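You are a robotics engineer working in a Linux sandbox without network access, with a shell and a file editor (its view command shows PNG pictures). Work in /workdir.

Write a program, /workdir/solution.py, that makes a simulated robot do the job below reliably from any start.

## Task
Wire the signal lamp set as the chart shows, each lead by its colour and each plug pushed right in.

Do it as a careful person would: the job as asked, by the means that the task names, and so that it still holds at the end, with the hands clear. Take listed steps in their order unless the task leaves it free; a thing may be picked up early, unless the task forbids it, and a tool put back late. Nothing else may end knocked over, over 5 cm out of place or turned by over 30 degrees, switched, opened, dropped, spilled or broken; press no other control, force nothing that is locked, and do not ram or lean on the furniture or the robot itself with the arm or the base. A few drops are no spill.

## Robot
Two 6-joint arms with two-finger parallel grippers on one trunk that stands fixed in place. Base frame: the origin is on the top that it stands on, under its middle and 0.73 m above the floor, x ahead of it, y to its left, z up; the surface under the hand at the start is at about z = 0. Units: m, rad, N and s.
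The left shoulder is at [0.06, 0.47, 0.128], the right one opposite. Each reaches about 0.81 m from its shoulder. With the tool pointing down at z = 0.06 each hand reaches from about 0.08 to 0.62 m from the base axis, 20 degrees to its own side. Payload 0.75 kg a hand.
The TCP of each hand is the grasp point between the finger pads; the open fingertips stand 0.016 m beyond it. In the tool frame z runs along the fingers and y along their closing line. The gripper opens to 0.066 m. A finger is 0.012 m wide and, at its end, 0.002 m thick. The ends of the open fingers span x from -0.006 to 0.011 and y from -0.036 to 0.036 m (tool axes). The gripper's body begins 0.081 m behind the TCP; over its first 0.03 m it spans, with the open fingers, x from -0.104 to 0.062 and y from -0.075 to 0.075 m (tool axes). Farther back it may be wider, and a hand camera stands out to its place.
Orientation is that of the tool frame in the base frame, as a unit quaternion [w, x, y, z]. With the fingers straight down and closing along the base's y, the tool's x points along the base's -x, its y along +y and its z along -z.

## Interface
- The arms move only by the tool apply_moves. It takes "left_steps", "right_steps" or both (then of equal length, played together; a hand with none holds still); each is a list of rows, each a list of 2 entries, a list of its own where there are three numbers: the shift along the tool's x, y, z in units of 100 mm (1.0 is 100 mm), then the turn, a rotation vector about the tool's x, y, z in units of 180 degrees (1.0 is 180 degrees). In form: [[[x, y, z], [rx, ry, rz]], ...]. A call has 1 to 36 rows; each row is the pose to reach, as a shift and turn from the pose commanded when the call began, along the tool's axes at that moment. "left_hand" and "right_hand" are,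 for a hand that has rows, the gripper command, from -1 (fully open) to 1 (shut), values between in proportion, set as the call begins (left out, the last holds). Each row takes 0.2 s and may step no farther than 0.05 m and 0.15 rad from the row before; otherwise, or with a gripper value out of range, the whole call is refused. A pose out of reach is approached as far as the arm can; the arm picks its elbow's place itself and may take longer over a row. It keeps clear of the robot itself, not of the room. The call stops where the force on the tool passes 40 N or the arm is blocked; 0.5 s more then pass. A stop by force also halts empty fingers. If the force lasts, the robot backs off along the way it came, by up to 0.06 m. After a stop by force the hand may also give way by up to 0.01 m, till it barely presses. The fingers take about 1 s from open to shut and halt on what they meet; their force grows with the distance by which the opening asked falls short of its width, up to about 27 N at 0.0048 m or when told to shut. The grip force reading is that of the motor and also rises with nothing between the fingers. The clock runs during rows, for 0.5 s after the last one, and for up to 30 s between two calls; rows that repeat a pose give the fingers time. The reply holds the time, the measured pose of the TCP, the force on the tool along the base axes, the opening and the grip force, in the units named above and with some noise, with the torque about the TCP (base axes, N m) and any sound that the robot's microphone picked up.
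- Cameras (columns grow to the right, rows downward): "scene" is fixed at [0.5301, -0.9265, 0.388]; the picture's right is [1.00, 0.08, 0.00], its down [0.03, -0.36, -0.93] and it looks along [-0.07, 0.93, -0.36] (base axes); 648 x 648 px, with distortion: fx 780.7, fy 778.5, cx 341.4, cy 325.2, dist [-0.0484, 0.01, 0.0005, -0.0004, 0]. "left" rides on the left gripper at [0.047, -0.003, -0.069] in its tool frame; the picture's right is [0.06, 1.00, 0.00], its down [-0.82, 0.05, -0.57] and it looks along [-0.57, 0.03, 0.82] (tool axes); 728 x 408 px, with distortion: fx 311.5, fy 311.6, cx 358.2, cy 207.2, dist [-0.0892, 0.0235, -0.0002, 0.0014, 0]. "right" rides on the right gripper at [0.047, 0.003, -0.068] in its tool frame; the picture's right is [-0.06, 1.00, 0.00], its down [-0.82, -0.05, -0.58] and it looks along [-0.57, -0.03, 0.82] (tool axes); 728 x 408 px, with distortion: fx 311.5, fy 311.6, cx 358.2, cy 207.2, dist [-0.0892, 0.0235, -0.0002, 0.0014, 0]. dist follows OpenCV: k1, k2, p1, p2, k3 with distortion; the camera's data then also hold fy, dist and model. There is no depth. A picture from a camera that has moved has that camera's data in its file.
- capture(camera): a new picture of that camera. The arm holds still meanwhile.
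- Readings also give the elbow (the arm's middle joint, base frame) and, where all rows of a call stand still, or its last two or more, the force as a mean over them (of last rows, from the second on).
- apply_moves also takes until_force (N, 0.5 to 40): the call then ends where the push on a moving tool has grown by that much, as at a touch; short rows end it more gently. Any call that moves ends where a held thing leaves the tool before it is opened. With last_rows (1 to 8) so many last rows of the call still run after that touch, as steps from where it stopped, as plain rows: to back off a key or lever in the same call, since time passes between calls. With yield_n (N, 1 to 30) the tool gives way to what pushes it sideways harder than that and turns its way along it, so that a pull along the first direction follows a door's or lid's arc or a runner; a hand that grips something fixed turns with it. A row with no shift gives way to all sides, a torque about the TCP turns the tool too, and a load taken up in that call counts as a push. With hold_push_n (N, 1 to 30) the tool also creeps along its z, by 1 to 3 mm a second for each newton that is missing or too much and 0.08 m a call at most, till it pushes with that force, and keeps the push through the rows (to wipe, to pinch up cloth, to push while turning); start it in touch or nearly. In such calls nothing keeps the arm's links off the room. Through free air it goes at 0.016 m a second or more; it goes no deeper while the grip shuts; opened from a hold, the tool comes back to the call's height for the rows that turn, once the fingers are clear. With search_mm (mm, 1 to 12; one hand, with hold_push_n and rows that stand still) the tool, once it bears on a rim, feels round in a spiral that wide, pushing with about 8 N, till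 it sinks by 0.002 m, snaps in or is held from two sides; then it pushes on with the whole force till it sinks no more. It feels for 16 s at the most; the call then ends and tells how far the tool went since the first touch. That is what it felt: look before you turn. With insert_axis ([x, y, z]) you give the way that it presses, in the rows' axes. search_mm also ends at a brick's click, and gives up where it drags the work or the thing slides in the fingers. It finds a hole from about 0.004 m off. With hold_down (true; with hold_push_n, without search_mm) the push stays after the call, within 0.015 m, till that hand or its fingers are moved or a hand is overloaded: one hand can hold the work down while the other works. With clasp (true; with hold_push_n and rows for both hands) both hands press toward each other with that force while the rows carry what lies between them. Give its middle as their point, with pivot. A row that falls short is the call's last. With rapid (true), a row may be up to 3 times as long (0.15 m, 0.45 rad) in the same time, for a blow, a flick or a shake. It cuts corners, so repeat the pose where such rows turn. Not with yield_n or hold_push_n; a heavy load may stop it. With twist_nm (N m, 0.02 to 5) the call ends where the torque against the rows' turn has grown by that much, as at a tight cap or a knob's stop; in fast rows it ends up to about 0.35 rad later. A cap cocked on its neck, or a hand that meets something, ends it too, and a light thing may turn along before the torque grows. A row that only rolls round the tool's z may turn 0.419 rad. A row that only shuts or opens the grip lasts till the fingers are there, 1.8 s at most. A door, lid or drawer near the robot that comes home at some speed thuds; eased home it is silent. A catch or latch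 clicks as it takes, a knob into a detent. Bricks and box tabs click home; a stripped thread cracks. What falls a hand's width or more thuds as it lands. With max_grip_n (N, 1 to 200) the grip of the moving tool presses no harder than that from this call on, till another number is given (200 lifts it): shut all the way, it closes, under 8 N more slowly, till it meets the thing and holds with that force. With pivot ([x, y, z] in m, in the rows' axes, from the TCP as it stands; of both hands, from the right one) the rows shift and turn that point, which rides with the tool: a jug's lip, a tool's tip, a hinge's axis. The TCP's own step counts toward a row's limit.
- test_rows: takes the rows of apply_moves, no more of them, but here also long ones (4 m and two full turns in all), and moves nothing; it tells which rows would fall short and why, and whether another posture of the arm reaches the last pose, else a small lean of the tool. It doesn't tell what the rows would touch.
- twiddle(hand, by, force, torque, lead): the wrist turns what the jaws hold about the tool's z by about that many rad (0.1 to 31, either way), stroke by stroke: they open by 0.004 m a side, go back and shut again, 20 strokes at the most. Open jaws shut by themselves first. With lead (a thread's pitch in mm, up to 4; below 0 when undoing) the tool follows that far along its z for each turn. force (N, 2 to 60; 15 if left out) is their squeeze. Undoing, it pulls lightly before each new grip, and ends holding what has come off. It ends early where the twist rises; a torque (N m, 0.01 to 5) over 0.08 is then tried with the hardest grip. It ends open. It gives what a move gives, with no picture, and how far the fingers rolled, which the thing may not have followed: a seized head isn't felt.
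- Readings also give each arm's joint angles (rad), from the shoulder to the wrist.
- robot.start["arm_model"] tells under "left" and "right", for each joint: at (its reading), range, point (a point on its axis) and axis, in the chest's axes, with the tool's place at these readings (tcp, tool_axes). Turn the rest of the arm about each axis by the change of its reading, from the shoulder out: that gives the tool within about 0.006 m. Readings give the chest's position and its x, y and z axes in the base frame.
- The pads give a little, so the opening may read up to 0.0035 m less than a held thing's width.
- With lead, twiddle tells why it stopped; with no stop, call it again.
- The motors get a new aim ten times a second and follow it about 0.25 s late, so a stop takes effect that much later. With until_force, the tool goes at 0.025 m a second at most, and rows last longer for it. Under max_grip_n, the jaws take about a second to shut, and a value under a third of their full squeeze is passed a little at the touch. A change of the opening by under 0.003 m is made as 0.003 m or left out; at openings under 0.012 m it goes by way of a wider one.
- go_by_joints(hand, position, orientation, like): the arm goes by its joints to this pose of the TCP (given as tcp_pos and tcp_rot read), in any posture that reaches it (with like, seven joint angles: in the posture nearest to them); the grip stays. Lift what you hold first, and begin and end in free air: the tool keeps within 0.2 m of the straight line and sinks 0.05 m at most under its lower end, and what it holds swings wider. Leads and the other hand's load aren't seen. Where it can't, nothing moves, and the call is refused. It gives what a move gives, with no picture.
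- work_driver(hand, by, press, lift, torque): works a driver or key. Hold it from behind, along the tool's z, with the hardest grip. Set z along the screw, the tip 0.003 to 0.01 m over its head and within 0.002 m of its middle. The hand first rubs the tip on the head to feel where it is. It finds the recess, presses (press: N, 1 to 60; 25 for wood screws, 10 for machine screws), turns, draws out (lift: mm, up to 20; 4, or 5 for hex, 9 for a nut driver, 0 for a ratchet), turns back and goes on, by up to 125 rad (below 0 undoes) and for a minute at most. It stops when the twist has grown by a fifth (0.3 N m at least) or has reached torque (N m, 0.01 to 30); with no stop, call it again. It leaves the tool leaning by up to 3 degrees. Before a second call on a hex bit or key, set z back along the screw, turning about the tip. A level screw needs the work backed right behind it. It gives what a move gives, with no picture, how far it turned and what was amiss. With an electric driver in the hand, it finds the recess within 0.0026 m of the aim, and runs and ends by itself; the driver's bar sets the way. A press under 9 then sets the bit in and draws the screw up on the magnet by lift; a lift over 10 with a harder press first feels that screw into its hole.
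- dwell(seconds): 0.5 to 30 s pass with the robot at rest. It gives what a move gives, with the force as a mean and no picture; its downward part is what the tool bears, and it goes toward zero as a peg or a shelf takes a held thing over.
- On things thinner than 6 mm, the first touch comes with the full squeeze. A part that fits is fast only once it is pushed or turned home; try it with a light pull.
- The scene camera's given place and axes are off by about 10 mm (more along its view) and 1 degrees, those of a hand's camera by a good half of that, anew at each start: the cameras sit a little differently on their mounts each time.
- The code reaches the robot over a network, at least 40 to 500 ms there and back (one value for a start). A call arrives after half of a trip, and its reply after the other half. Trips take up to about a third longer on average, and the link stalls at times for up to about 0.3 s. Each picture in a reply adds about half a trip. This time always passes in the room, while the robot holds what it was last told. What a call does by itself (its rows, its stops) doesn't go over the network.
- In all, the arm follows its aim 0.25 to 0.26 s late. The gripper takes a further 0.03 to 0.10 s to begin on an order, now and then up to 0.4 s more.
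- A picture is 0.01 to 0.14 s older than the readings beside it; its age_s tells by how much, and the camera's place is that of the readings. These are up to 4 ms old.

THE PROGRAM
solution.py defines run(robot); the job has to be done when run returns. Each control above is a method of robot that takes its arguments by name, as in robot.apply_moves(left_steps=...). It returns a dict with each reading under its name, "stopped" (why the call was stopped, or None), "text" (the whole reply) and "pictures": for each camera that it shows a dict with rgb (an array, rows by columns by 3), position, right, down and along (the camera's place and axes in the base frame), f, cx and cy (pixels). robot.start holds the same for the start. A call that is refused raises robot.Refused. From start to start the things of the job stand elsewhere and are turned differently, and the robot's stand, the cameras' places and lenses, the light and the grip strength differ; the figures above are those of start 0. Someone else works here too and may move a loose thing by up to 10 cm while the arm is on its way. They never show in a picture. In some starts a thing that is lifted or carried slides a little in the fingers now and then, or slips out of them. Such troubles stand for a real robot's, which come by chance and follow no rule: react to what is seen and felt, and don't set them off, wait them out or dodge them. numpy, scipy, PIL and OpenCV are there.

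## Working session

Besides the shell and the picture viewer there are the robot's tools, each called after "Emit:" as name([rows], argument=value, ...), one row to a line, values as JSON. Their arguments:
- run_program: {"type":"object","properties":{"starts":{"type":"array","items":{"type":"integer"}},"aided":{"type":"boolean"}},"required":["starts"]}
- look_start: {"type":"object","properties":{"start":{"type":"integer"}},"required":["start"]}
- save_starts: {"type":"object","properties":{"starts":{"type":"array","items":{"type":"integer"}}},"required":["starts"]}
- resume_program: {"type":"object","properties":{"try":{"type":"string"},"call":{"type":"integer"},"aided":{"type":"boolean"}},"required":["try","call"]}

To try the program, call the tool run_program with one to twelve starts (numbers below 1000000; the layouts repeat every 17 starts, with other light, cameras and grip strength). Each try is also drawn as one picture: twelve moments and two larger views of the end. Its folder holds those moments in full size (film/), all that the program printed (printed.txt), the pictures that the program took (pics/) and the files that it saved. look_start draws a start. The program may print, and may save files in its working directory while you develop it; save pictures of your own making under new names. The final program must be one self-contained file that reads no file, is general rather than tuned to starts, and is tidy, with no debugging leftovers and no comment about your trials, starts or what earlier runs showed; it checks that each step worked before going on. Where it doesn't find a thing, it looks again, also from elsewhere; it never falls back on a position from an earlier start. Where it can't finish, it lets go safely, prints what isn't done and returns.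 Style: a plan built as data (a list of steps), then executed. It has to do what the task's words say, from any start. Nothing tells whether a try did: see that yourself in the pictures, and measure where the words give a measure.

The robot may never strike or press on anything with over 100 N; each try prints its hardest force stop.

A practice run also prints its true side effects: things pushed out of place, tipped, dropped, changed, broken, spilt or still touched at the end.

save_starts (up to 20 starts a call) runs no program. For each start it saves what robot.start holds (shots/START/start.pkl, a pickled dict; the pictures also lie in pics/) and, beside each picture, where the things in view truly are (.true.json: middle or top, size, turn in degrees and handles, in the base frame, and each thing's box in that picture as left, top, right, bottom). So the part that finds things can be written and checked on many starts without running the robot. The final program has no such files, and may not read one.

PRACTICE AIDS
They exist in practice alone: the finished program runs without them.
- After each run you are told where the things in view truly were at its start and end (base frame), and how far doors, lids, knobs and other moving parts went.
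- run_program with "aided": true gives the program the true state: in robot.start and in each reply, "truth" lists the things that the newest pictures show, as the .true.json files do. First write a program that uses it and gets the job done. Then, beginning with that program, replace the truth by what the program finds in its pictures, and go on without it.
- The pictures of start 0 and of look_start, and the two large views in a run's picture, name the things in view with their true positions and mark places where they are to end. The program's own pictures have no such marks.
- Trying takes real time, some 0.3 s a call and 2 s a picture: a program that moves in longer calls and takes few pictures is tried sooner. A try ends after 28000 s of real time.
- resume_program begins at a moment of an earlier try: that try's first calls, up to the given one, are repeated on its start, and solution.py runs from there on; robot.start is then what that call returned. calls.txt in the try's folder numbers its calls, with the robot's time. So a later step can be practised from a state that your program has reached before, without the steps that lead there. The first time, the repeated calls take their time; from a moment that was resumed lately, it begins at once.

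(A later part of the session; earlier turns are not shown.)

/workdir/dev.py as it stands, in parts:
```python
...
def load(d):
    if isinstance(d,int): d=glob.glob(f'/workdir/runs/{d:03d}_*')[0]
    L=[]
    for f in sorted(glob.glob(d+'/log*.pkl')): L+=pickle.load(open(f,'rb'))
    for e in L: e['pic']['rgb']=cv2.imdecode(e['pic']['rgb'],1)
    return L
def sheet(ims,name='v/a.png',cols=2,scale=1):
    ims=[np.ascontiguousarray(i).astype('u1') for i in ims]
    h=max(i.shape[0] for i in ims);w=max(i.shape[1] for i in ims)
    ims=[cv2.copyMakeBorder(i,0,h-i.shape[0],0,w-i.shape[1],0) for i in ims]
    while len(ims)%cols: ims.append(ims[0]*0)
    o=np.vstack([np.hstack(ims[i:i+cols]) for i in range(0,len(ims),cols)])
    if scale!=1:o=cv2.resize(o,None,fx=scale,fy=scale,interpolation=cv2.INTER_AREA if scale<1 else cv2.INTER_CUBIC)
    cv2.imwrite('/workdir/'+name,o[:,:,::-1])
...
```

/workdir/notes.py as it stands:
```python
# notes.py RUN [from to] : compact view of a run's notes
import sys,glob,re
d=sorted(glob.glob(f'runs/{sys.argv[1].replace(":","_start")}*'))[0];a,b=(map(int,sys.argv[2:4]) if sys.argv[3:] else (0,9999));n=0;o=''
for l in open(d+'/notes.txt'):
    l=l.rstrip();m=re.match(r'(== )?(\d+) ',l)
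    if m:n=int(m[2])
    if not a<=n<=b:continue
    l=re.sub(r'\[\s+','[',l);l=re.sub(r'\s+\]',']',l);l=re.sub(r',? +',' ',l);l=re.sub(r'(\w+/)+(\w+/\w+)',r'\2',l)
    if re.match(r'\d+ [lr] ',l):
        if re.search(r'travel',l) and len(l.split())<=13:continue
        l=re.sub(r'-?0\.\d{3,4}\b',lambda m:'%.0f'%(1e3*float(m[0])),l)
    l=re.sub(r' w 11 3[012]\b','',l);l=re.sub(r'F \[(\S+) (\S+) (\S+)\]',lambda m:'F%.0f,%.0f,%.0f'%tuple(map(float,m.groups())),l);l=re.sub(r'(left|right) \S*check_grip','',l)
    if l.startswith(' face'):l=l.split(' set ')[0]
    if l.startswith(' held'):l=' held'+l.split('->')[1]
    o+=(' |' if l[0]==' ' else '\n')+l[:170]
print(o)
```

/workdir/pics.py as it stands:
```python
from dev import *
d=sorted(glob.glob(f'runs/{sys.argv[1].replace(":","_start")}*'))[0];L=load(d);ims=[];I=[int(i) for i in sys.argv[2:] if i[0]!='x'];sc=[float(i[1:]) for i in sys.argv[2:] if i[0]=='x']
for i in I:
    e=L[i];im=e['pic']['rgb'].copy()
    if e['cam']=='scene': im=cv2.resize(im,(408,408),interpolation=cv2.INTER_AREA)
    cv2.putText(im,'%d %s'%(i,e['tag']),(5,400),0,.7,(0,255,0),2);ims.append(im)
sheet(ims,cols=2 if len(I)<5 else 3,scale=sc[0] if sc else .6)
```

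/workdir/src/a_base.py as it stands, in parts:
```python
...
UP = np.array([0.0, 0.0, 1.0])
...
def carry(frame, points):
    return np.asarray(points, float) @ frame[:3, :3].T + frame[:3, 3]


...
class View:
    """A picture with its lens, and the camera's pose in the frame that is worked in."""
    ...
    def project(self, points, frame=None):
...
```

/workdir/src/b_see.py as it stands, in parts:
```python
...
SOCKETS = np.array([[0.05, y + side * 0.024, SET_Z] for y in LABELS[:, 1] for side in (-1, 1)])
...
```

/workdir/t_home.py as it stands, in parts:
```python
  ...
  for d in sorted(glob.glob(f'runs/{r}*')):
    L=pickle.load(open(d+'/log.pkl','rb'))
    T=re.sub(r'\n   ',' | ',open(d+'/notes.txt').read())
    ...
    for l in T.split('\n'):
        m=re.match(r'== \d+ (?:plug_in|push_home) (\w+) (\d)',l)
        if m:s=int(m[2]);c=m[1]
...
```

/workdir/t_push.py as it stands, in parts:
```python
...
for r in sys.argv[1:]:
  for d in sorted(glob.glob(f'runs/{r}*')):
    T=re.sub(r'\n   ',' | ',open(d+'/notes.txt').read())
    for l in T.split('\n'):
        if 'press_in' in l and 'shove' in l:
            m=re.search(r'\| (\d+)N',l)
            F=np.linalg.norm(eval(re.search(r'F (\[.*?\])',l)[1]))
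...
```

```bash
cd /workdir && python notes.py 030:110 | grep -v "^== 42[0-9]" | cut -c1-170
```

```text
418 PIC 0 left __init__/__init__
419 PIC 1 right __init__/__init__
== 419 recover
420 l work_through/recover 3 [478 50 128] F-1,0,-4 w 11 33
421 r work_through/recover 3 [409 -426 218] F5,1,1 w 40 0
422 l lay_down/travel 36 [565 29 97] F4,-4,1 w 11 33
423 l lay_down/travel 4 [565 28 62] F1,-3,2 w 11 33
424 l put_down/lay_down 8 [562 32 33] F1,-3,4 w 11 33
425 l let_go/grip 1 [566 0.04 27] F-5,4,1 w 32 0
426 l put_down/lay_down 6 [565 42 95] F2,-1,-3 w 32 0
!! the set is out of sight
427 l work_through/recover 4 [566 44 122] F-0,1,-3 w 32 0
428 r work_through/recover 3 [409 -426 218] F4,1,1 w 40 0
429 l overlook/travel 32 [391 159 246] F3,-4,1 w 32 0
430 PIC 2 left follow_set/overlook | face 125/8 [-1.8 -1.5 -0.9]
== 430 make_upright red 3
== 430 plug_in red 3
== 430 push_home red 3
== 430 pick red 6
== 430 make_upright red 6
== 430 plug_in red 6
== 430 push_home red 6
== 430 pick black 2
== 430 make_upright black 2
== 430 plug_in black 2
== 430 push_home black 2
== 430 pick black 1
== 430 make_upright black 1
== 430 plug_in black 1
== 430 push_home black 1
== 430 pick yellow 4
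== 430 make_upright yellow 4
== 430 plug_in yellow 4
== 430 push_home yellow 4
== 430 pick yellow 7
== 430 make_upright yellow 7
== 430 plug_in yellow 7
== 430 push_home yellow 7
== 430 pick blue 0
== 430 make_upright blue 0
== 430 plug_in blue 0
== 430 push_home blue 0
== 430 pick blue 5
431 PIC 3 scene seek/scene | blue [138 50 17] h-160 s0.90
432 l board_views/travel 11 [494 70 193] F-7,8,-3 w 66 0
433 PIC 4 left seek/board_views | face 57/3 [2.2 -2.1 -3.2] | blue [139 60 16] h-155 s0.97
434 l board_views/travel 5 [498 81 194] F8,-9,2 w 66 0
435 PIC 5 left fetch/board_views | face 67/6 [0.3 -1.4 -2.]
436 l park/travel 18 [424 420 221] F5,-1,2 w 66 0
437 r fetch/travel 30 [601 -38 61] F1,0,2 w 32 0
438 r fetch/straddle 5 [598 -42 34] F-7,-4,1 w 32 0
439 r settle/shift 7 [600 -41 29] F-8,-6,1 w 32 0 | off [1.3 -0.5 0.7]
440 r fetch/straddle 4 [599 -41 22] F6,4,2 w 23 1
441 r straddle/shove 3 [599 -41 22] F2,1,4 w 22 0 | 3N [0.4 -0. 6.]
442 r fetch/grip 1 [596 -40 21] F1,1,5 w 9 0
443 r fetch/grip 1 [595 -40 19] F2,1,4 w 0.0 26
444 r fetch/grip 1 [604 -46 24] F6,2,4 w 31 0
445 r choose_plug/fetch 8 [605 -46 112] F-5,-4,-3 w 32 0
446 PIC 6 scene seek/scene | blue [137 49 16] h-162 s0.81
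447 r park/travel 29 [410 -430 222] F4,1,2 w 32 0
448 l board_views/travel 19 [488 70 184] F-7,8,-4 w 66 0
449 PIC 7 left seek/board_views | face 71/6 [0.4 0.6 0.1] | blue [139 59 16] h-157 s0.86 | pick left 0.04 q [-43. 24. 36. 13. 46. -70.] lean -24
450 l pick/travel 20 [554 19 82] F1,-1,2 w 32 0
451 PIC 8 left work_through/pick
452 l pick/straddle 6 [565 14 42] F-8,8,2 w 32 0
453 l settle/shift 7 [568 12 0.04] F-9,7,4 w 32 0 | off [0. -0.9 4.1]
454 l settle/shift 7 [568 13 38] F-8,7,6 w 32 0 | off [0. -0.6 2.1]
455 l pick/straddle 4 [572 12 33] F1,-0,12 w 23 0
456 l straddle/shove 3 [572 13 33] F10,-8,5 w 22 0 | 3N [5.2 0.1 9.]
457 l pick/grip 1 [572 15 31] F9,-7,4 w 11 33
458 l work_through/pick 5 [572 18 79] F-0,1,-2 w 11 33
459 PIC 9  | held 54.9@119 d-1.4 s0.65 | grip False tilt 95 tip [101. 46.2 74.7]
== 459 make_upright blue 5
460 l lay_down/travel 36 [569 150 48] F-12,4,-0 w 11 34
461 l make_upright/lay_down 8 [565 152 22] F8,-9,4 w 11 33
462 l let_go/grip 1 [576 172 21] F5,-3,0 w 32 0
463 l make_upright/lay_down 6 [568 180 97] F-2,1,-3 w 32 0
== 463 pick blue 5
464 PIC 10 scene seek/scene | blue [112 181 16] h100 s0.98
465 l board_views/travel 27 [491 141 208] F8,-5,2 w 66 0
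466 PIC 11 left seek/board_views | blue [110 187 15] h97 s0.89
467 l board_views/travel 12 [511 182 206] F-6,4,-4 w 66 0
468 PIC 12 left fetch/board_views | face 106/11 [-0.9 -0.3 -0.3]
469 l fetch/travel 34 [575 98 60] F-11,6,0 w 32 0
470 l fetch/straddle 5 [571 99 32] F11,-6,-0 w 32 0
471 l settle/shift 7 [569 96 24] F-5,3,1 w 32 0 | off [-0.8 -3. 1.6]
472 l settle/shift 7 [567 96 19] F5,-4,2 w 32 0 | off [-2.4 -2.9 -2.7]
473 l fetch/straddle 4 [568 96 17] F9,-8,2 w 23 0
474 l straddle/shove 3 [567 97 17] F-0,-1,4 w 23 1 | 3N [-2.7 -1.7 6.7]
475 l fetch/grip 1 [567 99 17] F-1,-1,2 w 8 0
476 l fetch/grip 1 [567 99 17] F2,-4,2 w 3 4
477 l choose_plug/fetch 13 [597 114 38] F-17,-7,2 w 4 4
478 l fetch/grip 1 [641 186 34] F5,-2,1 w 32 0
479 l choose_plug/fetch 7 [668 259 114] F-11,4,-3 w 32 0
480 PIC 13 scene seek/scene | blue [167 161 16] h96 s0.87
481 l board_views/travel 32 [538 160 193] F8,-6,2 w 66 0
482 PIC 14 left seek/board_views | blue [170 173 13] h89 s0.95 | pick left 0.04 q [-27. 22. 31. -19. 58. 74.] lean 16
483 l pick/travel 20 [606 127 66] F0,-1,2 w 32 0
484 PIC 15 left make_upright/pick
485 l pick/straddle 6 [612 109 31] F-10,5,-0 w 32 0
486 l settle/shift 7 [613 108 26] F-10,6,-0 w 32 0 | off [0.1 0.4 0.6]
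487 l pick/straddle 4 [614 105 24] F9,-6,2 w 23 1
488 l straddle/shove 3 [613 106 24] F5,-3,2 w 22 0 | 3N [0.4 -1.7 10.6]
489 l pick/grip 1 [611 107 23] F-1,-0,0 w 11 33
490 l make_upright/pick 5 [611 107 78] F-8,4,-2 w 11 33
491 PIC 16  | held 46.2@119 d-3.8 s0.82 | grip False tilt 93 tip [158.1 205.9 78.7]
492 l lay_down/travel 15 [571 154 49] F-12,3,-1
493 l make_upright/lay_down 8 [566 154 22] F-2,-2,5 w 11 33
494 l let_go/grip 1 [565 159 20] F-6,2,6 w 32 0
495 l make_upright/lay_down 6 [558 167 100] F10,-6,-0 w 32 0
== 495 pick blue 5
496 PIC 17 scene seek/scene | blue [111 189 16] h94 s0.95
497 l board_views/travel 21 [517 184 209] F6,-3,1 w 66 0
498 PIC 18 left seek/board_views | face 88/6 [-0.6 0.5 -0.5] | blue [110 194 15] h92 s0.95
499 l board_views/travel 5 [513 185 206] F9,-7,3 w 66 0
500 PIC 19 left fetch/board_views | face 105/9 [0.1 -0. 0.4]
501 l fetch/travel 33 [570 111 59] F-10,5,-1 w 32 0
502 l fetch/straddle 5 [569 0.11 24] F3,-0,-0 w 32 0
503 l fetch/straddle 5 [570 109 17] F2,-1,2 w 23 0
504 l straddle/shove 3 [568 110 16] F7,-4,1 w 23 1 | 3N [-0.1 0.5 6.7]
505 l fetch/grip 1 [568 112 16] F2,-1,1 w 9 2
506 l fetch/grip 1 [565 113 16] F-4,3,1 w 3 4
507 l choose_plug/fetch 13 [596 116 43] F-14,-7,1 w 4 4
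508 l fetch/grip 1 [636 184 38] F-12,4,-1 w 32 0
509 l choose_plug/fetch 7 [655 255 108] F0,1,-2 w 32 0
510 PIC 20 scene seek/scene | blue [156 169 16] h91 s0.89
511 l board_views/travel 26 [508 113 0.2] F6,-6,2 w 66 0
512 PIC 21 left seek/board_views | blue [159 182 14] h84 s0.94 | pick left 0.04 q [-29. 23. 29. -9. 63. 72.] lean 16
513 l pick/travel 27 [600 134 74] F2,-1,1 w 32 0
514 PIC 22 left make_upright/pick
515 l pick/straddle 6 [602 117 34] F-10,7,-1 w 32 0
516 l settle/shift 7 [606 114 29] F-11,8,-1 w 32 0 | off [1.5 -0.8 0.2]
517 l pick/straddle 4 [605 114 26] F9,-6,4 w 23 0
518 l straddle/shove 3 [604 114 26] F10,-6,2 w 22 0 | 3N [0.5 -1. 9.7]
519 l pick/grip 1 [602 115 25] F10,-6,2 w 11 33
520 l make_upright/pick 5 [599 116 82] F-9,5,-2 w 11 33
521 PIC 23  | held 45.6@109 d-1.8 s0.89 | grip False tilt 94 tip [147.7 212. 80.7]
522 l lay_down/travel 15 [570 156 48] F-12,3,-1
523 l make_upright/lay_down 7 [568 155 22] F2,-3,5 w 11 33
524 l let_go/grip 1 [567 158 20] F-5,2,6 w 32 0
525 l make_upright/lay_down 6 [557 168 100] F3,-1,-2 w 32 0
== 525 pick blue 5
526 PIC 24 scene seek/scene | blue [112 189 16] h92 s0.96
527 l board_views/travel 21 [517 182 208] F8,-5,3 w 66 0
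528 PIC 25 left seek/board_views | face 84/8 [-0.4 0.1 -0.3] | blue [112 194 16] h90 s0.97
529 l board_views/travel 5 [514 187 207] F8,-6,3 w 66 0
530 PIC 26 left fetch/board_views | face 101/12 [-0.5 -1.3 -1.5]
531 l fetch/travel 33 [572 114 61] F2,-1,3 w 32 0
532 l fetch/straddle 5 [567 111 28] F2,-0,2 w 32 0
533 l settle/shift 7 [566 112 20] F-8,4,1 w 32 0 | off [-1.1 -0.7 -0.5]
534 l fetch/straddle 4 [567 111 17] F8,-4,4 w 23 0
535 l straddle/shove 3 [567 111 17] F6,-5,3 w 23 0 | 3N [0.2 -1.4 8.1]
536 l fetch/grip 1 [569 114 17] F7,-3,3 w 9 0
537 l fetch/grip 1 [568 115 17] F8,-4,5 w 3 6
538 l choose_plug/fetch 12 [599 130 34] F-12,-7,0 w 4 4
539 l fetch/grip 1 [633 192 30] F-12,4,-0 w 32 0
540 l choose_plug/fetch 7 [642 254 110] F-0,0,-4 w 32 0
541 PIC 27 scene seek/scene | blue [143 177 16] h91 s0.95
542 l board_views/travel 32 [531 172 203] F9,-6,2 w 66 0
543 PIC 28 left seek/board_views | face 32/4 [0.6 0.6 1.4] | blue [144 186 16] h91 s0.96 | pick left 0.04 q [-25. 25. 35. -21. 63. 73.] lean 8
544 l pick/travel 19 [590 147 70] F2,-0,2 w 32 0
545 PIC 29 left make_upright/pick
546 l pick/straddle 6 [592 127 30] F-10,6,-0 w 32 0
547 l settle/shift 7 [592 127 26] F-9,6,0 w 32 0 | off [-0.3 0.2 0.5]
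548 l pick/straddle 5 [593 127 21] F3,-1,10 w 23 2
549 l straddle/shove 3 [591 127 21] F5,-3,4 w 22 0 | 3N [-0.9 0. 7.8]
550 l pick/grip 1 [589 127 20] F-6,3,2 w 11 33
551 l make_upright/pick 5 [589 129 77] F-2,1,-3 w 11 33
552 PIC 30  | held 44.3@116 d-1.8 s0.98 | grip False tilt 92 tip [129.9 218.6 78.9]
553 l lay_down/travel 15 [572 155 49] F-10,5,-0 w 11 33
554 l make_upright/lay_down 8 [567 156 20] F-8,2,3 w 11 33
555 l let_go/grip 1 [566 157 19] F0,-1,8 w 31 0
556 l make_upright/lay_down 6 [557 165 97] F-2,1,-2 w 32 0
== 556 pick blue 5
557 PIC 31 scene seek/scene | blue [111 189 16] h96 s0.94
558 l board_views/travel 21 [516 183 210] F9,-6,3 w 66 0
559 PIC 32 left seek/board_views | face 85/9 [-0. 0.6 0.5] | blue [111 195 16] h93 s0.97 | pick left 0.04 q [-24. 26. 36. -25. 73. 77.] lean 0
560 l pick/travel 20 [568 162 66] F-6,2,-0 w 32 0
561 PIC 33 left make_upright/pick
562 l pick/straddle 6 [566 145 34] F3,-1,1 w 32 0
563 l settle/shift 7 [567 144 31] F-2,1,2 w 32 0 | off [2.8 -0.1 4.4]
564 l settle/shift 7 [563 144 24] F-5,2,2 w 32 0 | off [-1.5 -0.2 -2.3]
565 l pick/straddle 4 [561 142 18] F-0,0,8 w 22 0
566 l straddle/shove 3 [561 142 18] F-5,3,4 w 22 0 | 3N [-2.9 -2.2 4.8]
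567 l pick/grip 1 [563 143 18] F-3,1,6 w 11 33
568 l make_upright/pick 5 [562 144 78] F-2,0,-4 w 11 33
569 PIC 34  | held 44.9@116 d-1.3 s0.88 | grip False tilt 90 tip [101.5 226.9 80.5]
570 l lay_down/travel 14 [571 156 47] F-11,4,-1 w 11 33
571 l make_upright/lay_down 7 [567 155 20] F1,-4,0 w 11 34
572 l let_go/grip 1 [567 161 20] F-6,2,3 w 31 0
573 l make_upright/lay_down 6 [560 168 99] F-4,1,-3 w 32 0
== 573 pick blue 5
574 PIC 35 scene seek/scene | blue [111 189 16] h93 s0.94
575 l board_views/travel 21 [517 183 207] F8,-6,3 w 66 0
576 PIC 36 left seek/board_views | face 84/9 [0.3 0.3 0.4] | blue [112 195 15] h92 s0.95 | pick left 0.04 q [-24. 25. 34. -25. 74. 78.] lean 0
577 l pick/travel 20 [570 163 69] F0,-1,2 w 32 0
578 PIC 37 left make_upright/pick
579 l pick/straddle 6 [566 145 34] F1,-0,2 w 32 0
580 l settle/shift 7 [565 145 24] F-9,4,-0 w 32 0 | off [-0.2 0.8 -1.7]
581 l pick/straddle 4 [565 145 18] F-4,2,9 w 22 0
582 l straddle/shove 3 [564 145 18] F-4,2,3 w 23 1 | 3N [-0.5 -0. 5.3]
583 l pick/grip 1 [564 145 18] F-6,3,2 w 11 33
584 l make_upright/pick 5 [563 145 78] F-2,2,-3 w 11 33
585 PIC 38  | held 43.3@116 d-1.4 s0.88 | grip False tilt 91 tip [103.9 226.7 80.8]
586 l lay_down/travel 13 [571 154 47] F-10,4,1 w 11 33
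587 l make_upright/lay_down 7 [567 156 0.02] F-3,-0,5 w 11 33
588 l let_go/grip 1 [567 159 20] F2,-1,6 w 31 0
589 l make_upright/lay_down 6 [558 167 96] F-0,0,-3 w 32 0
== 589 pick blue 5
590 PIC 39 scene seek/scene | blue [111 190 16] h93 s0.97
591 l board_views/travel 21 [517 187 212] F10,-5,4 w 66 0
592 PIC 40 left seek/board_views | face 86/8 [-0.3 -0.2 -0.6] | blue [111 196 16] h91 s0.97 | pick left 0.04 q [-24. 25. 34. -25. 75. 79.] lean 0
593 l pick/travel 20 [571 164 69] F1,-0,2 w 32 0
594 PIC 41 left make_upright/pick
595 l pick/straddle 6 [565 145 32] F1,0,2 w 32 0
596 l settle/shift 7 [566 144 25] F0,-0,-0 w 32 0 | off [1.4 -1.1 -0.9]
597 l pick/straddle 5 [564 145 18] F9,-5,1 w 23 0
598 l straddle/shove 3 [563 145 19] F-5,3,3 w 23 2 | 3N [-1.3 -0.4 5.2]
599 l pick/grip 1 [563 147 18] F-3,2,4 w 11 34
600 l make_upright/pick 5 [561 148 82] F-3,1,-3
601 PIC 42  | held 42.6@115 d-1.3 s0.86 | grip False tilt 90 tip [101. 228.9 84.2]
602 l lay_down/travel 13 [571 155 43] F-10,5,0 w 11 33
603 l make_upright/lay_down 7 [568 156 0.02] F-3,-1,2 w 11 33
604 l let_go/grip 1 [567 158 19] F3,-3,8 w 31 0
605 l make_upright/lay_down 6 [560 165 99] F-3,2,-3 w 32 0
== 605 pick blue 5
606 PIC 43 scene seek/scene | blue [112 191 16] h93 s0.98
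607 l board_views/travel 21 [517 185 208] F9,-6,2 w 66 0
608 PIC 44 left seek/board_views | face 83/8 [-0. -0.6 -0.8] | blue [112 196 16] h91 s1.00 | pick left 0.04 q [-23. 24. 33. -25. 76. 79.] lean 0
609 l pick/travel 21 [573 166 69] F1,-1,2 w 32 0
610 PIC 45 left make_upright/pick
611 l pick/straddle 6 [565 143 33] F2,-0,2 w 32 0
612 l settle/shift 7 [567 144 26] F-5,2,1 w 32 0 | off [1.1 -1. 1.5]
613 l pick/straddle 5 [565 145 19] F-3,1,7 w 22 0
614 l straddle/shove 3 [565 145 18] F-8,3,6 w 23 0 | 3N [-0.7 0.3 5.6]
615 l pick/grip 1 [566 146 18] F0,1,7 w 11 33
616 l make_upright/pick 5 [566 147 79] F-11,5,-2 w 11 33
617 PIC 46  | held 42.9@116 d-1.3 s0.89 | grip False tilt 91 tip [107.7 228.9 82.2]
!! the plug sits badly in the fingers
== 617 recover
618 l work_through/recover 4 [557 151 117] F2,-1,-2 w 11 33
619 r work_through/recover 3 [410 -430 222] F5,1,1 w 32 0
== 619 pick blue 5
620 l lay_down/travel 11 [568 155 42] F-11,4,-1
621 l put_down/lay_down 7 [569 156 20] F0,-3,3 w 11 34
622 l let_go/grip 1 [567 159 20] F-11,4,5 w 31 0
623 l put_down/lay_down 6 [559 168 96] F-1,0,-2 w 32 0
!! the set is out of sight
== 623 recover
624 l work_through/recover 3 [552 172 120] F13,-6,1 w 32 0
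625 r work_through/recover 3 [410 -430 222] F4,1,0 w 32 0
== 625 pick blue 5
626 l overlook/travel 25 [390 156 240] F5,-6,4 w 32 0
627 PIC 47 left follow_set/overlook | face 109/4 [0.4 0.4 4.4]
628 PIC 48 scene seek/scene | blue [113 188 16] h94 s0.95
629 l board_views/travel 11 [514 184 204] F-9,5,-4 w 66 0
630 PIC 49 left seek/board_views | face 106/9 [0. 0.9 -0.8] | blue [113 195 14] h92 s1.00 | pick left 0.04 q [-24. 24. 34. -25. 74. 78.] lean 0
631 l pick/travel 20 [576 160 68] F-0,0,2 w 32 0
632 PIC 50 left work_through/pick
633 l pick/straddle 6 [566 143 34] F2,-2,2 w 32 0
634 l settle/shift 7 [567 143 25] F-4,2,-0 w 32 0 | off [0.5 -1. -0.4]
635 l pick/straddle 5 [566 143 18] F9,-6,3 w 22 0
636 l straddle/shove 3 [566 143 18] F1,-1,6 w 23 0 | 3N [-0.3 -0.5 5.3]
637 l pick/grip 1 [568 144 18] F7,-3,6 w 11 33
638 l work_through/pick 5 [566 147 75] F-1,1,-3
639 PIC 51  | held 43.0@116 d-1.2 s0.93 | grip False tilt 92 tip [106.7 228.9 77.2]
== 639 make_upright blue 5
640 l lay_down/travel 13 [574 156 50] F-3,1,2 w 11 33
641 l make_upright/lay_down 8 [566 157 0.02] F-3,-1,3 w 11 33
642 l let_go/grip 1 [565 159 20] F-5,2,5 w 31 0
643 l make_upright/lay_down 6 [555 166 98] F-3,0,-2 w 32 0
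== 643 pick blue 5
644 PIC 52 scene seek/scene | blue [111 189 16] h97 s0.92
645 l board_views/travel 21 [516 183 211] F9,-6,3 w 66 0
646 PIC 53 left seek/board_views | face 89/8 [-0.2 0.6 -0.4] | blue [110 193 16] h94 s0.83
647 l board_views/travel 5 [511 188 206] F3,-2,3 w 66 0
648 PIC 54 left fetch/board_views | face 104/10 [-0. -0.6 -0.6]
649 l fetch/travel 33 [562 68 62] F-5,4,-1 w 32 0
650 l fetch/straddle 5 [560 69 36] F9,-8,-0 w 32 0
651 l settle/shift 7 [559 69 27] F-5,5,2 w 32 0 | off [0.1 -0.4 1.6]
< truncated lines 282-427 >
...11
787 l choose_plug/fetch 12 [587 102 27] F-17,-6,3 w 3 11
788 l fetch/grip 1 [631 173 22] F-9,3,1 w 32 0
789 l choose_plug/fetch 7 [656 246 106] F-2,0,-3 w 32 0
790 PIC 86 scene seek/scene | blue [215 117 16] h-1 s0.85
791 l board_views/travel 28 [562 117 184] F9,-8,3 w 66 0
792 PIC 87 left seek/board_views | blue [224 138 15] h12 s0.95 | pick left 0.04 q [-35. 16. 21. 10. 48. 122.] lean 24
793 l pick/travel 32 [625 74 70] F-5,4,-1 w 32 0
794 PIC 88 left make_upright/pick
795 l pick/straddle 5 [639 62 43] F-10,8,0 w 32 0
796 l settle/shift 7 [640 64 34] F-9,6,1 w 32 0 | off [-1. -1.2 0.4]
797 l pick/straddle 4 [644 64 30] F6,-7,0 w 23 0
798 l straddle/shove 3 [644 64 30] F11,-9,2 w 22 0 | 3N [3.1 0.4 8.8]
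799 l pick/grip 1 [643 65 28] F11,-8,2 w 12 33
800 l make_upright/pick 5 [640 69 88] F3,-4,-2 w 11 33
801 PIC 89  | held 36.6@62 d-1.0 s0.88 | grip False tilt 91 tip [239.6 151.6 83.3]
802 l swing/travel 27 [543 85 58] F2,-1,2 w 11 33
803 l make_upright/swing 6 [537 83 33] F-2,3,4 w 11 33
804 l swing/bear_down 8 [536 83 33] F-2,1,5 w 11 12
805 l swing/bear_down 6 [0.54 79 36] F-0,0,5 w 12 12
806 l swing/bear_down 6 [542 83 36] F-4,5,5 w 12 12
807 PIC 90 left make_upright/swing | held 35.2@37 d-1.0 s0.00
808 l swing/bear_down 6 [543 81 38] F-3,4,6 w 12 12
809 l swing/grip 1 [544 80 38] F2,1,6
810 l make_upright/swing 4 [538 79 73] F-0,1,-2
811 PIC 91  | held 30.6@54 d-3.2 s0.94 | grip False tilt 22 tip [98.3 121.7 49.4]
!! the plug sits badly in the fingers
== 811 recover
812 l work_through/recover 4 [539 78 114] F-11,7,-2
813 r work_through/recover 3 [410 -431 222] F1,0,1 w 32 0
== 813 pick blue 5
814 l lay_down/travel 36 [565 40 158] F-7,6,-2
815 l lay_down/travel 11 [565 28 45] F2,-1,2
816 l put_down/lay_down 7 [567 37 26] F-2,1,10
817 l let_go/grip 1 [567 38 26] F-0,1,9 w 32 0
818 l put_down/lay_down 6 [567 42 91] F1,2,-3 w 32 0
!! the set is out of sight
== 818 recover
819 l work_through/recover 4 [568 43 120] F-0,0,-2 w 32 0
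820 r work_through/recover 3 [410 -431 222] F1,1,0 w 32 0
== 820 push_home blue 5
!! no plug stands in the socket
== 820 recover
821 l work_through/recover 3 [568 43 120] F-1,0,-3 w 32 0
822 r work_through/recover 3 [410 -431 222] F0,0,-0 w 32 0
== 822 inspect
823 l park/travel 31 [421 421 216] F5,-1,1 w 32 0
824 r board_views/travel 19 [441 -68 213] F-7,-6,-3 w 66 0
825 PIC 92 right inspect/board_views | face 91/8 [0.6 3. -2.3]
== 825 pick red 3
826 r park/travel 19 [416 -429 216] F5,1,1 w 66 0
827 l overlook/travel 15 [392 155 233] F-2,4,-3 w 32 0
828 PIC 93 left follow_set/overlook | face 104/4 [-0.1 0.5 3.]
== 828 make_upright red 3
== 828 plug_in red 3
== 828 push_home red 3
== 828 pick red 6
== 828 make_upright red 6
== 828 plug_in red 6
== 828 push_home red 6
== 828 pick black 2
== 828 make_upright black 2
== 828 plug_in black 2
== 828 push_home black 2
== 828 pick black 1
== 828 make_upright black 1
== 828 plug_in black 1
== 828 push_home black 1
== 828 pick yellow 4
== 828 make_upright yellow 4
== 828 plug_in yellow 4
== 828 push_home yellow 4
== 828 pick yellow 7
== 828 make_upright yellow 7
== 828 plug_in yellow 7
== 828 push_home yellow 7
== 828 pick blue 0
== 828 make_upright blue 0
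== 828 plug_in blue 0
== 828 push_home blue 0
== 828 pick blue 5
829 PIC 94 scene seek/scene | blue [103 71 15] h30 s0.59
830 l board_views/travel 11 [477 86 202] F-7,6,-3 w 66 0
831 PIC 95 left seek/board_views | face 79/6 [2.3 0.4 0.1] | blue [108 83 17] h-152 s0.93
832 l board_views/travel 5 [485 101 203] F7,-8,2 w 66 0
833 PIC 96 left fetch/board_views | face 86/5 [-0. -0.3 -0.6]
834 l park/travel 17 [424 420 220] F4,-1,1 w 66 0
835 r fetch/travel 27 [538 -62 54] F1,-0,2 w 32 0
836 r fetch/straddle 4 [538 -62 33] F1,1,2 w 32 0
837 r settle/shift 7 [539 -62 28] F-0,0,2 w 32 0 | off [1.3 0.9 3.5]
838 r settle/shift 7 [535 -64 19] F-2,-1,1 w 32 0 | off [-2.6 -1.7 -5.7]
839 r fetch/straddle 4 [538 -62 16] F-4,-4,2 w 23 0
840 r straddle/shove 3 [537 -63 16] F0,1,4 w 23 1 | 3N [-0. -0.3 3.8]
841 r fetch/grip 1 [539 -65 16] F4,3,3 w 9 1
842 r fetch/grip 1 [539 -66 16] F5,2,2 w 3 4
843 r choose_plug/fetch 19 [520 -237 42] F6,3,-2 w 3 4
844 r fetch/grip 1 [521 -241 41] F6,2,-2 w 32 0
845 r choose_plug/fetch 6 [522 -243 118] F-0,-0,-3 w 32 0
846 PIC 97 scene seek/scene | blue [86 -27 16] h71 s0.87
847 r board_views/travel 32 [469 -107 195] F-3,-5,-1 w 66 0
848 PIC 98 right seek/board_views | face 88/12 [-0.6 1.5 -2.7] | blue [102 16 16] h110 s0.73
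849 r board_views/travel 6 [478 -0.07 191] F-3,-5,-1 w 66 0
850 PIC 99 right fetch/board_views | face 85/14 [0.3 1.2 -1.5]
851 r fetch/travel 36 [526 -94 61] F1,1,3 w 32 0
852 r fetch/travel 2 [526 -94 61] F-0,0,1 w 32 0
853 r fetch/straddle 5 [521 -91 30] F2,1,1 w 32 0
854 r settle/shift 7 [522 -91 21] F-8,-4,1 w 32 0 | off [-1.3 0.6 -1.1]
855 r fetch/straddle 4 [523 -91 20] F3,4,4 w 22 0
856 r straddle/shove 3 [522 -91 20] F8,7,5 w 23 0 | 3N [0.3 1.2 9.8]
857 r fetch/grip 1 [523 -94 20] F3,2,2 w 8 1
858 r fetch/grip 1 [524 -95 19] F7,4,5 w 0.0 33
859 r fetch/grip 1 [518 -92 21] F-4,-2,6 w 31 0
860 r choose_plug/fetch 6 [519 -94 114] F-4,-3,-1 w 32 0
861 PIC 100 scene seek/scene | blue [93 -14 16] h82 s0.83
862 r board_views/travel 34 [475 -90 200] F7,8,2 w 66 0
863 PIC 101 right seek/board_views | face 88/13 [0.1 -0.1 -0.3] | blue [103 21 16] h122 s0.86
864 r board_views/travel 6 [477 -68 187] F-2,-2,-0 w 66 0
865 PIC 102 right fetch/board_views | face 85/15 [0.4 1. -0.1]
866 r fetch/travel 36 [534 -102 65] F1,1,1 w 32 0
867 r fetch/travel 1 [534 -102 64] F1,2,2 w 32 0
868 r fetch/straddle 5 [531 -101 32] F1,1,2 w 32 0
869 r settle/shift 7 [531 -100 25] F-7,-3,-1 w 32 0 | off [0. 1.1 0.6]
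870 r fetch/straddle 4 [531 -101 20] F8,5,2 w 23 0
871 r straddle/shove 3 [531 -101 20] F1,1,6 w 23 1 | 3N [0.3 0.4 8.3]
872 r fetch/grip 1 [531 -104 20] F4,3,4 w 9 1
873 r fetch/grip 1 [532 -104 19] F7,3,6 w 3 5
874 r choose_plug/fetch 19 [523 -280 38] F7,2,-2 w 1 33
875 r fetch/grip 1 [523 -280 38] F7,2,-1 w 32 0
876 r choose_plug/fetch 6 [524 -281 119] F-0,1,-3 w 32 0
877 PIC 103 scene seek/scene | blue [163 -162 17] h84 s0.70
878 r board_views/travel 26 [509 -210 203] F-6,-4,-3 w 66 0
879 PIC 104 right seek/board_views | blue [164 -151 16] h91 s0.97 | pick right 0.0225 q [27. 30. 41. 9. 75. 114.] lean 0
880 r pick/travel 25 [560 -191 80] F1,1,2 w 32 0
881 PIC 105 right work_through/pick
882 r pick/straddle 6 [550 -186 42] F0,1,1 w 32 0
883 r settle/shift 7 [552 -186 33] F-9,-4,0 w 32 0 | off [0.1 1. -0.4]
884 r pick/straddle 5 [550 -186 23] F-0,-0,6 w 22 0
885 r straddle/shove 3 [550 -186 23] F4,2,5 w 23 0 | 3N [-0.9 1.6 1.8]
886 r pick/grip 1 [551 -188 23] F-3,-2,4 w 11 33
887 r work_through/pick 5 [550 -188 88] F0,1,-2 w 11 33
888 PIC 106  | held 23.8@70 d-0.4 s0.90 | grip False tilt 80 tip [152.9 -123.6 79.3]
== 888 make_upright blue 5
889 r hand_over/bring 36 [579 -49 112] F-9,-5,0 w 11 33
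890 r hand_over/bring 11 [598 -11 99] F-8,-5,1 w 11 33
891 PIC 107  | held 25.4@73 d0.8 s0.93 | face 27/1 [-1.9 0.9 2.3] | grip True tilt 35 tip [194.9 32.2 86.5]
892 l make_upright/hand_over 28 [570 19 126] F-7,5,0 w 45 0
893 PIC 108 left make_upright/hand_over
894 l make_upright/hand_over 5 [580 -6 118] F-3,3,-1 w 45 0
895 l settle/shift 7 [584 -12 116] F-8,6,-0 w 45 0 | off [-0.1 -0.2 1.1]
896 l hand_over/grip 1 [584 -12 116] F-7,6,-0 w 11 33
897 r let_go/grip 1 [597 -10 100] F3,2,1 w 40 0
898 r make_upright/hand_over 8 [565 -93 161] F7,4,-1 w 40 0
899 r park/travel 27 [411 -426 217] F6,2,1 w 40 0
900 PIC 109  | held 44.6@29 d4.8 s0.98 | grip False tilt 36 tip [196.1 34.7 86.7]
== 900 plug_in blue 5
901 PIC 110 scene plug_in/scene
902 l plug_in/bring 23 [560 25 107] F-2,3,0 w 11 33
903 l plug_in/hover 11 [484 47 111] F7,-6,0 w 11 33
904 PIC 111 left plug_in/hover | held 44.6@29 d4.8 s0.98
905 PIC 112 scene hover/scene
906 l plug_in/hover 4 [484 45 102] F-4,4,0 w 11 33
907 PIC 113 left plug_in/hover | held 44.6@29 d4.8 s0.98
908 PIC 114 scene hover/scene | corded False tilt 0
909 l enter/shift 7 [483 41 96] F-6,7,-0 w 11 33 | off [0.4 0.2 -0.1]
910 l settle/shift 7 [482 39 91] F-5,6,-0 w 11 33 | off [-0.2 0.6 -0.3]
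911 l enter/shove 3 [483 39 91] F-4,6,3 w 11 33 | 2N [-0.1 0.2 1.4]
912 l enter/shove 3 [483 39 91] F-3,6,3 w 11 33 | 2N [-0.1 0.2 1.4]
913 l enter/shove 3 [483 39 91] F-1,3,5 w 11 33 | 4N [-0.4 0.2 1.1]
914 l enter/shove 3 [483 40 85] F-3,3,4 w 11 33 | 6N [-1.1 1.5 -4.1]
915 PIC 115 left plug_in/enter | held 42.8@27 d6.2 s0.83 | face 31/4 [-0.7 1.4 2.4] | entered True
916 l press_in/shove 3 [482 41 85] F1,0,5 w 11 33 | 7N [-0.3 0.5 37.8]
917 l press_in/shove 3 [482 41 80] F-2,4,8 w 11 33 | 9N [-0.5 0.8 33.5]
918 l press_in/shove 3 [482 41 79] F-3,4,15 w 11 34 | 11N [-0.2 0.6 32.3]
919 l press_in/shove 3 [483 41 78] F-4,5,16 w 11 33 | 13N [0.1 0.4 31.3]
920 l press_in/let_up 2 [483 41 78] F-1,1,-0 w 11 33
921 l let_go/grip 1 [482 42 77] F-1,2,-1 w 20 0
== 921 push_home blue 5
922 l settle/shift 7 [479 41 89] F7,-7,-1 w 20 0 | off [0.3 -2.4 -1.1]
923 l settle/shift 7 [478 44 90] F7,-6,-0 w 20 0 | off [-0.8 0.1 0.1]
924 l push_home/grip 1 [478 46 90] F1,-1,0 w 5 33
925 l press_in/shove 3 [477 46 90] F1,0,15 w 5 33 | 13N [-0.6 0.2 43.3]
926 l press_in/shove 3 [477 46 0.09] F-0,0,19 w 5 33 | 17N [-0.6 0.1 43.1]
927 l press_in/shove 3 [477 46 89] F-2,5,20 w 5 33 | 20N [-1. -0.2 42.]
928 l press_in/shove 3 [477 46 89] F-3,5,23 w 5 33 | 23N [-0.9 -0.2 41.8]
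929 l press_in/shove 3 [477 46 88] F4,-3,26 w 5 33 | 24N [-0.3 -0.8 41.7]
930 l press_in/shove 3 [478 46 88] F-5,6,25 w 5 33 | 25N [-1.4 0.3 41.8]
931 l press_in/shove 3 [478 46 88] F-2,4,25 w 5 32 | 27N [-0.7 -0.2 41.7]
932 l press_in/shove 3 [478 47 88] F9,-8,27 w 5 33 | 27N [0.1 -0.9 41.5]
933 l press_in/shove 3 [478 47 87] F-4,6,27 w 5 33 | 27N [-1.8 1.3 41.4]
934 l press_in/shove 3 [477 47 84] F1,1,28 w 6 33 | 30N [-1.4 0.6 37.9]
935 l press_in/let_up 3 [477 48 84] F2,-3,-1 w 6 33
936 l let_go/grip 1 [476 48 84] F2,-1,-1 w 20 0
937 l push_home/leave 5 [458 65 138] F2,-2,-1 w 20 0
938 l park/travel 20 [423 419 219] F4,-0,1 w 20 0
!! the plug did not snap home
== 938 recover
939 l recover/grip 1 [422 419 219] F4,-1,1 w 24 0
940 l work_through/recover 3 [422 419 219] F4,-2,1 w 24 0
941 r work_through/recover 3 [411 -426 217] F5,1,0 w 40 0
== 941 inspect
942 r board_views/travel 19 [434 -66 211] F-6,-8,-3 w 66 0
943 PIC 116 right inspect/board_views | face 74/5 [0.5 -1. 0.]
== 943 pick red 3
944 r park/travel 19 [417 -427 214] F4,1,1 w 66 0
945 l overlook/travel 15 [392 157 231] F-3,5,-3 w 24 0
946 PIC 117 left follow_set/overlook | face 112/1 [-2.2 -0.3 0.]
== 946 make_upright red 3
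== 946 plug_in red 3
== 946 push_home red 3
== 946 pick red 6
== 946 make_upright red 6
== 946 plug_in red 6
== 946 push_home red 6
== 946 pick black 2
== 946 make_upright black 2
== 946 plug_in black 2
== 946 push_home black 2
== 946 pick black 1
== 946 make_upright black 1
== 946 plug_in black 1
== 946 push_home black 1
== 946 pick yellow 4
== 946 make_upright yellow 4
== 946 plug_in yellow 4
== 946 push_home yellow 4
== 946 pick yellow 7
== 946 make_upright yellow 7
== 946 plug_in yellow 7
== 946 push_home yellow 7
== 946 pick blue 0
== 946 make_upright blue 0
== 946 plug_in blue 0
== 946 push_home blue 0
== 946 pick blue 5
== 946 make_upright blue 5
== 946 plug_in blue 5
== 946 push_home blue 5
947 l return_to/travel 18 [473 57 115] F2,-1,2 w 32 0
948 PIC 118 left push_home/return_to | face 41/2 [1.4 0.5 -0.4]
949 l push_home/return_to 6 [477 52 89] F-5,5,-0 w 20 0
950 l settle/shift 7 [480 47 84] F-4,5,0 w 20 0 | off [1.3 0.1 -0.2]
951 l push_home/grip 1 [479 45 85] F-2,1,-1 w 5 33
952 l press_in/shove 3 [479 45 85] F2,0,15 w 5 33 | 13N [-0.1 0.3 43.7]
953 l press_in/shove 3 [479 45 85] F-2,2,19 w 5 33 | 17N [-0.2 0.2 43.8]
954 l press_in/shove 3 [479 45 85] F0,1,22 w 5 33 | 20N [-0.3 0.3 43.7]
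955 l press_in/shove 3 [479 46 84] F-3,4,24 w 5 33 | 23N [-0.6 0.7 43.5]
956 l press_in/shove 3 [478 46 84] F0,1,22 w 5 33 | 24N [-0.1 0.2 43.4]
957 l press_in/shove 3 [479 46 84] F-5,6,26 w 5 34 | 25N [-1.3 1.3 43.1]
958 l press_in/shove 3 [478 46 83] F-4,5,28 w 5 33 | 27N [-1. 0.8 42.]
959 l press_in/shove 3 [478 46 83] F2,-0,26 w 5 33 | 27N [-0.1 -0.3 42.]
960 l press_in/shove 3 [479 46 83] F-2,3,29 w 5 33 | 27N [-1.9 1.4 41.7]
961 l press_in/shove 3 [479 46 82] F-2,2,30 w 5 33 | 30N [-0.7 0.3 41.6]
962 l press_in/let_up 3 [479 46 83] F1,-0,0 w 5 33
963 l let_go/grip 1 [479 46 83] F2,-2,-0 w 20 0
964 l push_home/leave 5 [467 73 135] F6,-5,-1 w 20 0
965 l park/travel 20 [418 420 220] F6,-1,1 w 20 0
!! the plug did not snap home
== 965 recover
966 l work_through/recover 3 [418 420 220] F5,-1,2 w 20 0
967 r work_through/recover 3 [417 -427 214] F4,2,2 w 66 0
== 967 inspect
968 r board_views/travel 19 [434 -66 210] F-6,-7,-3 w 66 0
969 PIC 119 right inspect/board_views | face 78/6 [0.6 1.3 -1.5]
== 969 pick red 3
970 r park/travel 19 [416 -426 211] F4,1,2 w 66 0
971 l overlook/travel 15 [389 154 234] F-5,6,-3 w 20 0
972 PIC 120 left follow_set/overlook | face 111/0 [-1.2 -0.7 0.7]
== 972 make_upright red 3
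== 972 plug_in red 3
== 972 push_home red 3
== 972 pick red 6
== 972 make_upright red 6
== 972 plug_in red 6
== 972 push_home red 6
== 972 pick black 2
== 972 make_upright black 2
== 972 plug_in black 2
== 972 push_home black 2
== 972 pick black 1
== 972 make_upright black 1
== 972 plug_in black 1
== 972 push_home black 1
== 972 pick yellow 4
== 972 make_upright yellow 4
== 972 plug_in yellow 4
== 972 push_home yellow 4
== 972 pick yellow 7
== 972 make_upright yellow 7
== 972 plug_in yellow 7
== 972 push_home yellow 7
== 972 pick blue 0
== 972 make_upright blue 0
== 972 plug_in blue 0
== 972 push_home blue 0
== 972 pick blue 5
== 972 make_upright blue 5
== 972 plug_in blue 5
== 972 push_home blue 5
973 l return_to/travel 17 [475 59 0.11] F-2,2,1 w 32 0
974 PIC 121 left push_home/return_to | face 39/0 [0.4 0.5 -0.4]
975 l push_home/return_to 5 [477 52 92] F-4,5,-1 w 20 0
976 l settle/shift 7 [479 48 84] F-4,6,0 w 20 0 | off [0.6 0.1 -0.2]
977 l push_home/grip 1 [478 47 84] F-5,6,-0 w 5 33
978 l press_in/shove 3 [478 47 84] F-2,2,13 w 5 33 | 13N [-0.8 0.4 43.3]
979 l press_in/shove 3 [479 47 84] F-4,4,18 w 5 32 | 17N [-0.1 0.4 43.4]
980 l press_in/shove 3 [479 47 84] F-4,5,22 w 5 33 | 20N [-0.2 0.2 43.4]
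981 l press_in/shove 3 [478 48 84] F-4,5,23 w 5 33 | 23N [-0.6 0.5 43.1]
982 l press_in/shove 3 [478 48 84] F1,-2,24 w 5 32 | 24N [0. -0.2 43.]
983 l press_in/shove 3 [478 47 82] F-5,6,26 w 5 32 heard: snap | 25N [-1.1 1. 41.7]
984 l press_in/shove 3 [479 49 81] F-2,4,30 w 5 33 | 30N [-0.5 1.4 40.4]
985 l press_in/let_up 3 [478 48 82] F2,-0,-1 w 5 33
986 l let_go/grip 1 [478 48 82] F1,-2,0 w 20 0
987 l push_home/leave 5 [468 76 135] F6,-5,0 w 20 0
988 l park/travel 20 [419 420 219] F5,-1,2 w 20 0
== 988 inspect
989 r board_views/travel 19 [435 -68 208] F-6,-6,-4 w 66 0
990 PIC 122 right inspect/board_views | face 79/5 [0.1 0.3 -0.8]
991 r park/travel 19 [415 -427 213] F4,2,2 w 66 0
```

```bash
cd /workdir; cat zoom.py; python pics.py 030:110 113 115 118 121 x0.9
```

```text
# usage: zoom.py RUN:start socket i j ... : crops round a socket
from dev import *
d=sorted(glob.glob(f'runs/{sys.argv[1].replace(":","_start")}*'))[0];L=load(d);k=int(sys.argv[2]);ims=[]
I=[int(i) for i in sys.argv[3:]]
if len(I)==2 and I[1]<0: I=range(I[0],min(len(L),-I[1]))
for i in I:
    e=L[i]
    if e['cam']=='scene': continue
    v=View(e['pic'],e['tool']@e['mount']);hide_fingers(v,e['mount'],e['width']);p=carry(e['set'],SOCKETS[k])+.01*UP;c=v.project(p);z=carry(inverse(v.frame),p)[2]
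    if sample(v.clear,c[None])[0]<.5 or not .03<z<.3: continue
    s=int(.085*311/z);im=cv2.resize(cv2.getRectSubPix(e['pic']['rgb'],(s,s),tuple(map(float,c))),(280,280),interpolation=cv2.INTER_CUBIC);cv2.putText(im,str(i),(3,275),0,.6,(0,255,0),2);ims.append(im)
sheet(ims[:15],cols=5)
```

View /workdir/v/a.png

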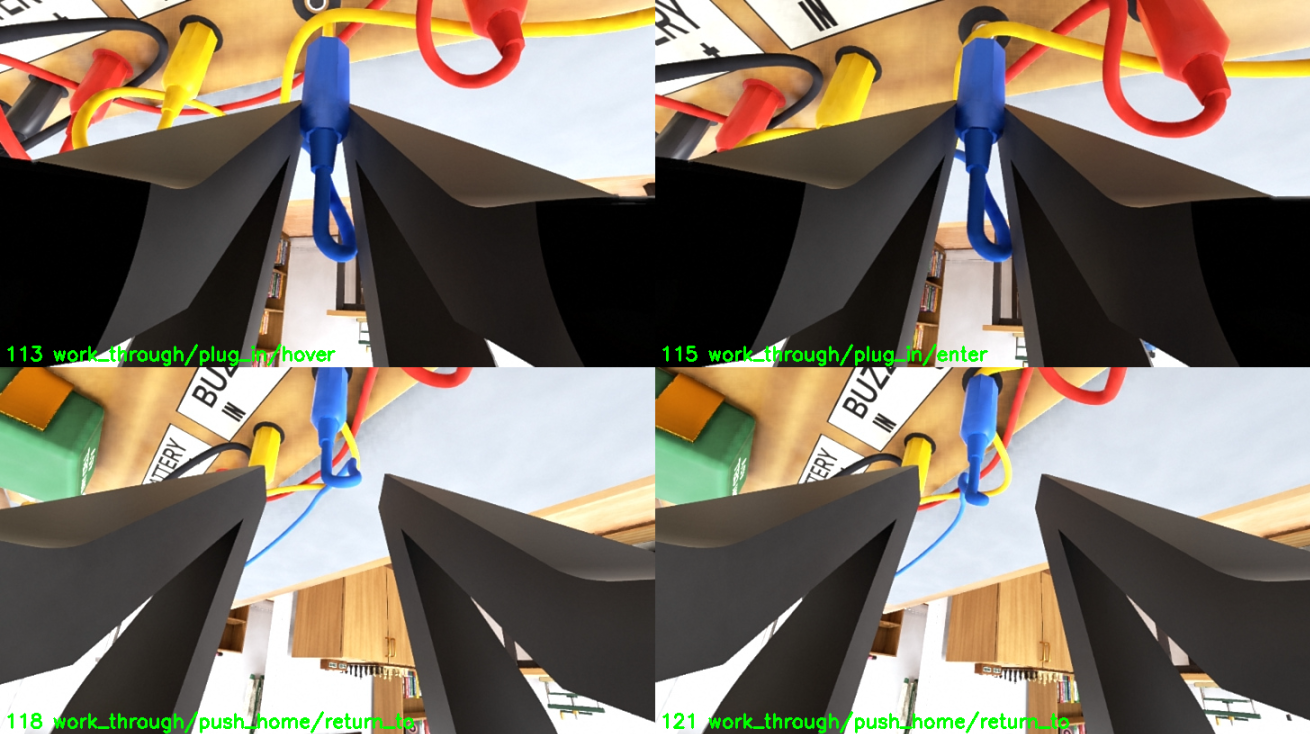

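```bash
cd /workdir && cat t_cord.py; cat > t_hard.py <<'E'
# entry pictures of plugs which needed >= N newtons
from dev import *
import re
N=int(sys.argv[1]);ims=[]
for r in sys.argv[2:]:
  for d in sorted(glob.glob(f'runs/{r}*')):
    L=pickle.load(open(d+'/log.pkl','rb'))
    T=re.sub(r'\n   ',' | ',open(d+'/notes.txt').read())
    for l in T.split('\n'):
        m=re.match(r'== \d+ (?:plug_in|push_home) (\w+) (\d)',l)
        if m:s=int(m[2]);c=m[1]
        if 'PIC' in l and 'enter' in l:last=int(l.split()[2]);ls=s
        if 'snap' in l and 'shove' in l and ls==s:
            f=int(re.search(r'\| (\d+)N',l)[1])
            if f>=N:
                e=L[last];e['pic']['rgb']=cv2.imdecode(e['pic']['rgb'],1)
                v=View(e['pic'],e['tool']@e['mount']);p=carry(e['set'],SOCKETS[s])+.012*UP;c=v.project(p)
                im=cv2.resize(cv2.getRectSubPix(e['pic']['rgb'],(150,130),tuple(map(float,c))),(195,169),interpolation=cv2.INTER_CUBIC);cv2.putText(im,'%s:%s s%d %dN'%(d[6:8],d[14:],s,f),(3,165),0,.5,(0,160,0),2);ims.append(im)
print(len(ims));sheet(ims,cols=7)
E
python t_hard.py 23 026 027 028
```

```text
# usage: t_cord.py RUN.. : all mouth pictures (cached), flagged ones drawn
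from dev import *
import os
def mouths(run):
    f=f'v/mouths{run}.pkl'
    if not os.path.exists(f):
        o=[]
        for d in sorted(glob.glob(f'runs/{run}_*')):
            L=load(d)
            for i,e in enumerate(L):
                if e['tag'].endswith('enter'):
                    k=np.argmin(np.linalg.norm(carry(e['set'],SOCKETS)-carry(e['tool'],PAD),axis=1))
                    o.append(('%s:%d p%d'%(d.split('start')[1],k,i),k,e,L[i-1]))
        pickle.dump(o,open(f,'wb'))
    return pickle.load(open(f,'rb'))
def view(e):
    v=View(e['pic'],e['tool']@e['mount']);hide_fingers(v,e['mount'],e['width']);return v
if __name__=='__main__':
  ims=[]
  for run in sys.argv[1:]:
    for name,k,e,b in mouths(run):
        v=view(e);p=carry(e['set'],SOCKETS[k])
        n=cord_across_pin(v,'blue black black red yellow blue red yellow'.split()[k],e['tool']@Plug(*e['held']).frame([0,1,0]),p)
        if n:
            im=cv2.getRectSubPix(e['pic']['rgb'],(160,140),tuple(map(float,v.project(p+.008*UP))));cv2.putText(im,name,(3,135),0,.5,(0,255,0),2);ims.append(im)
  print(len(ims));sheet(ims,cols=9)
29
```

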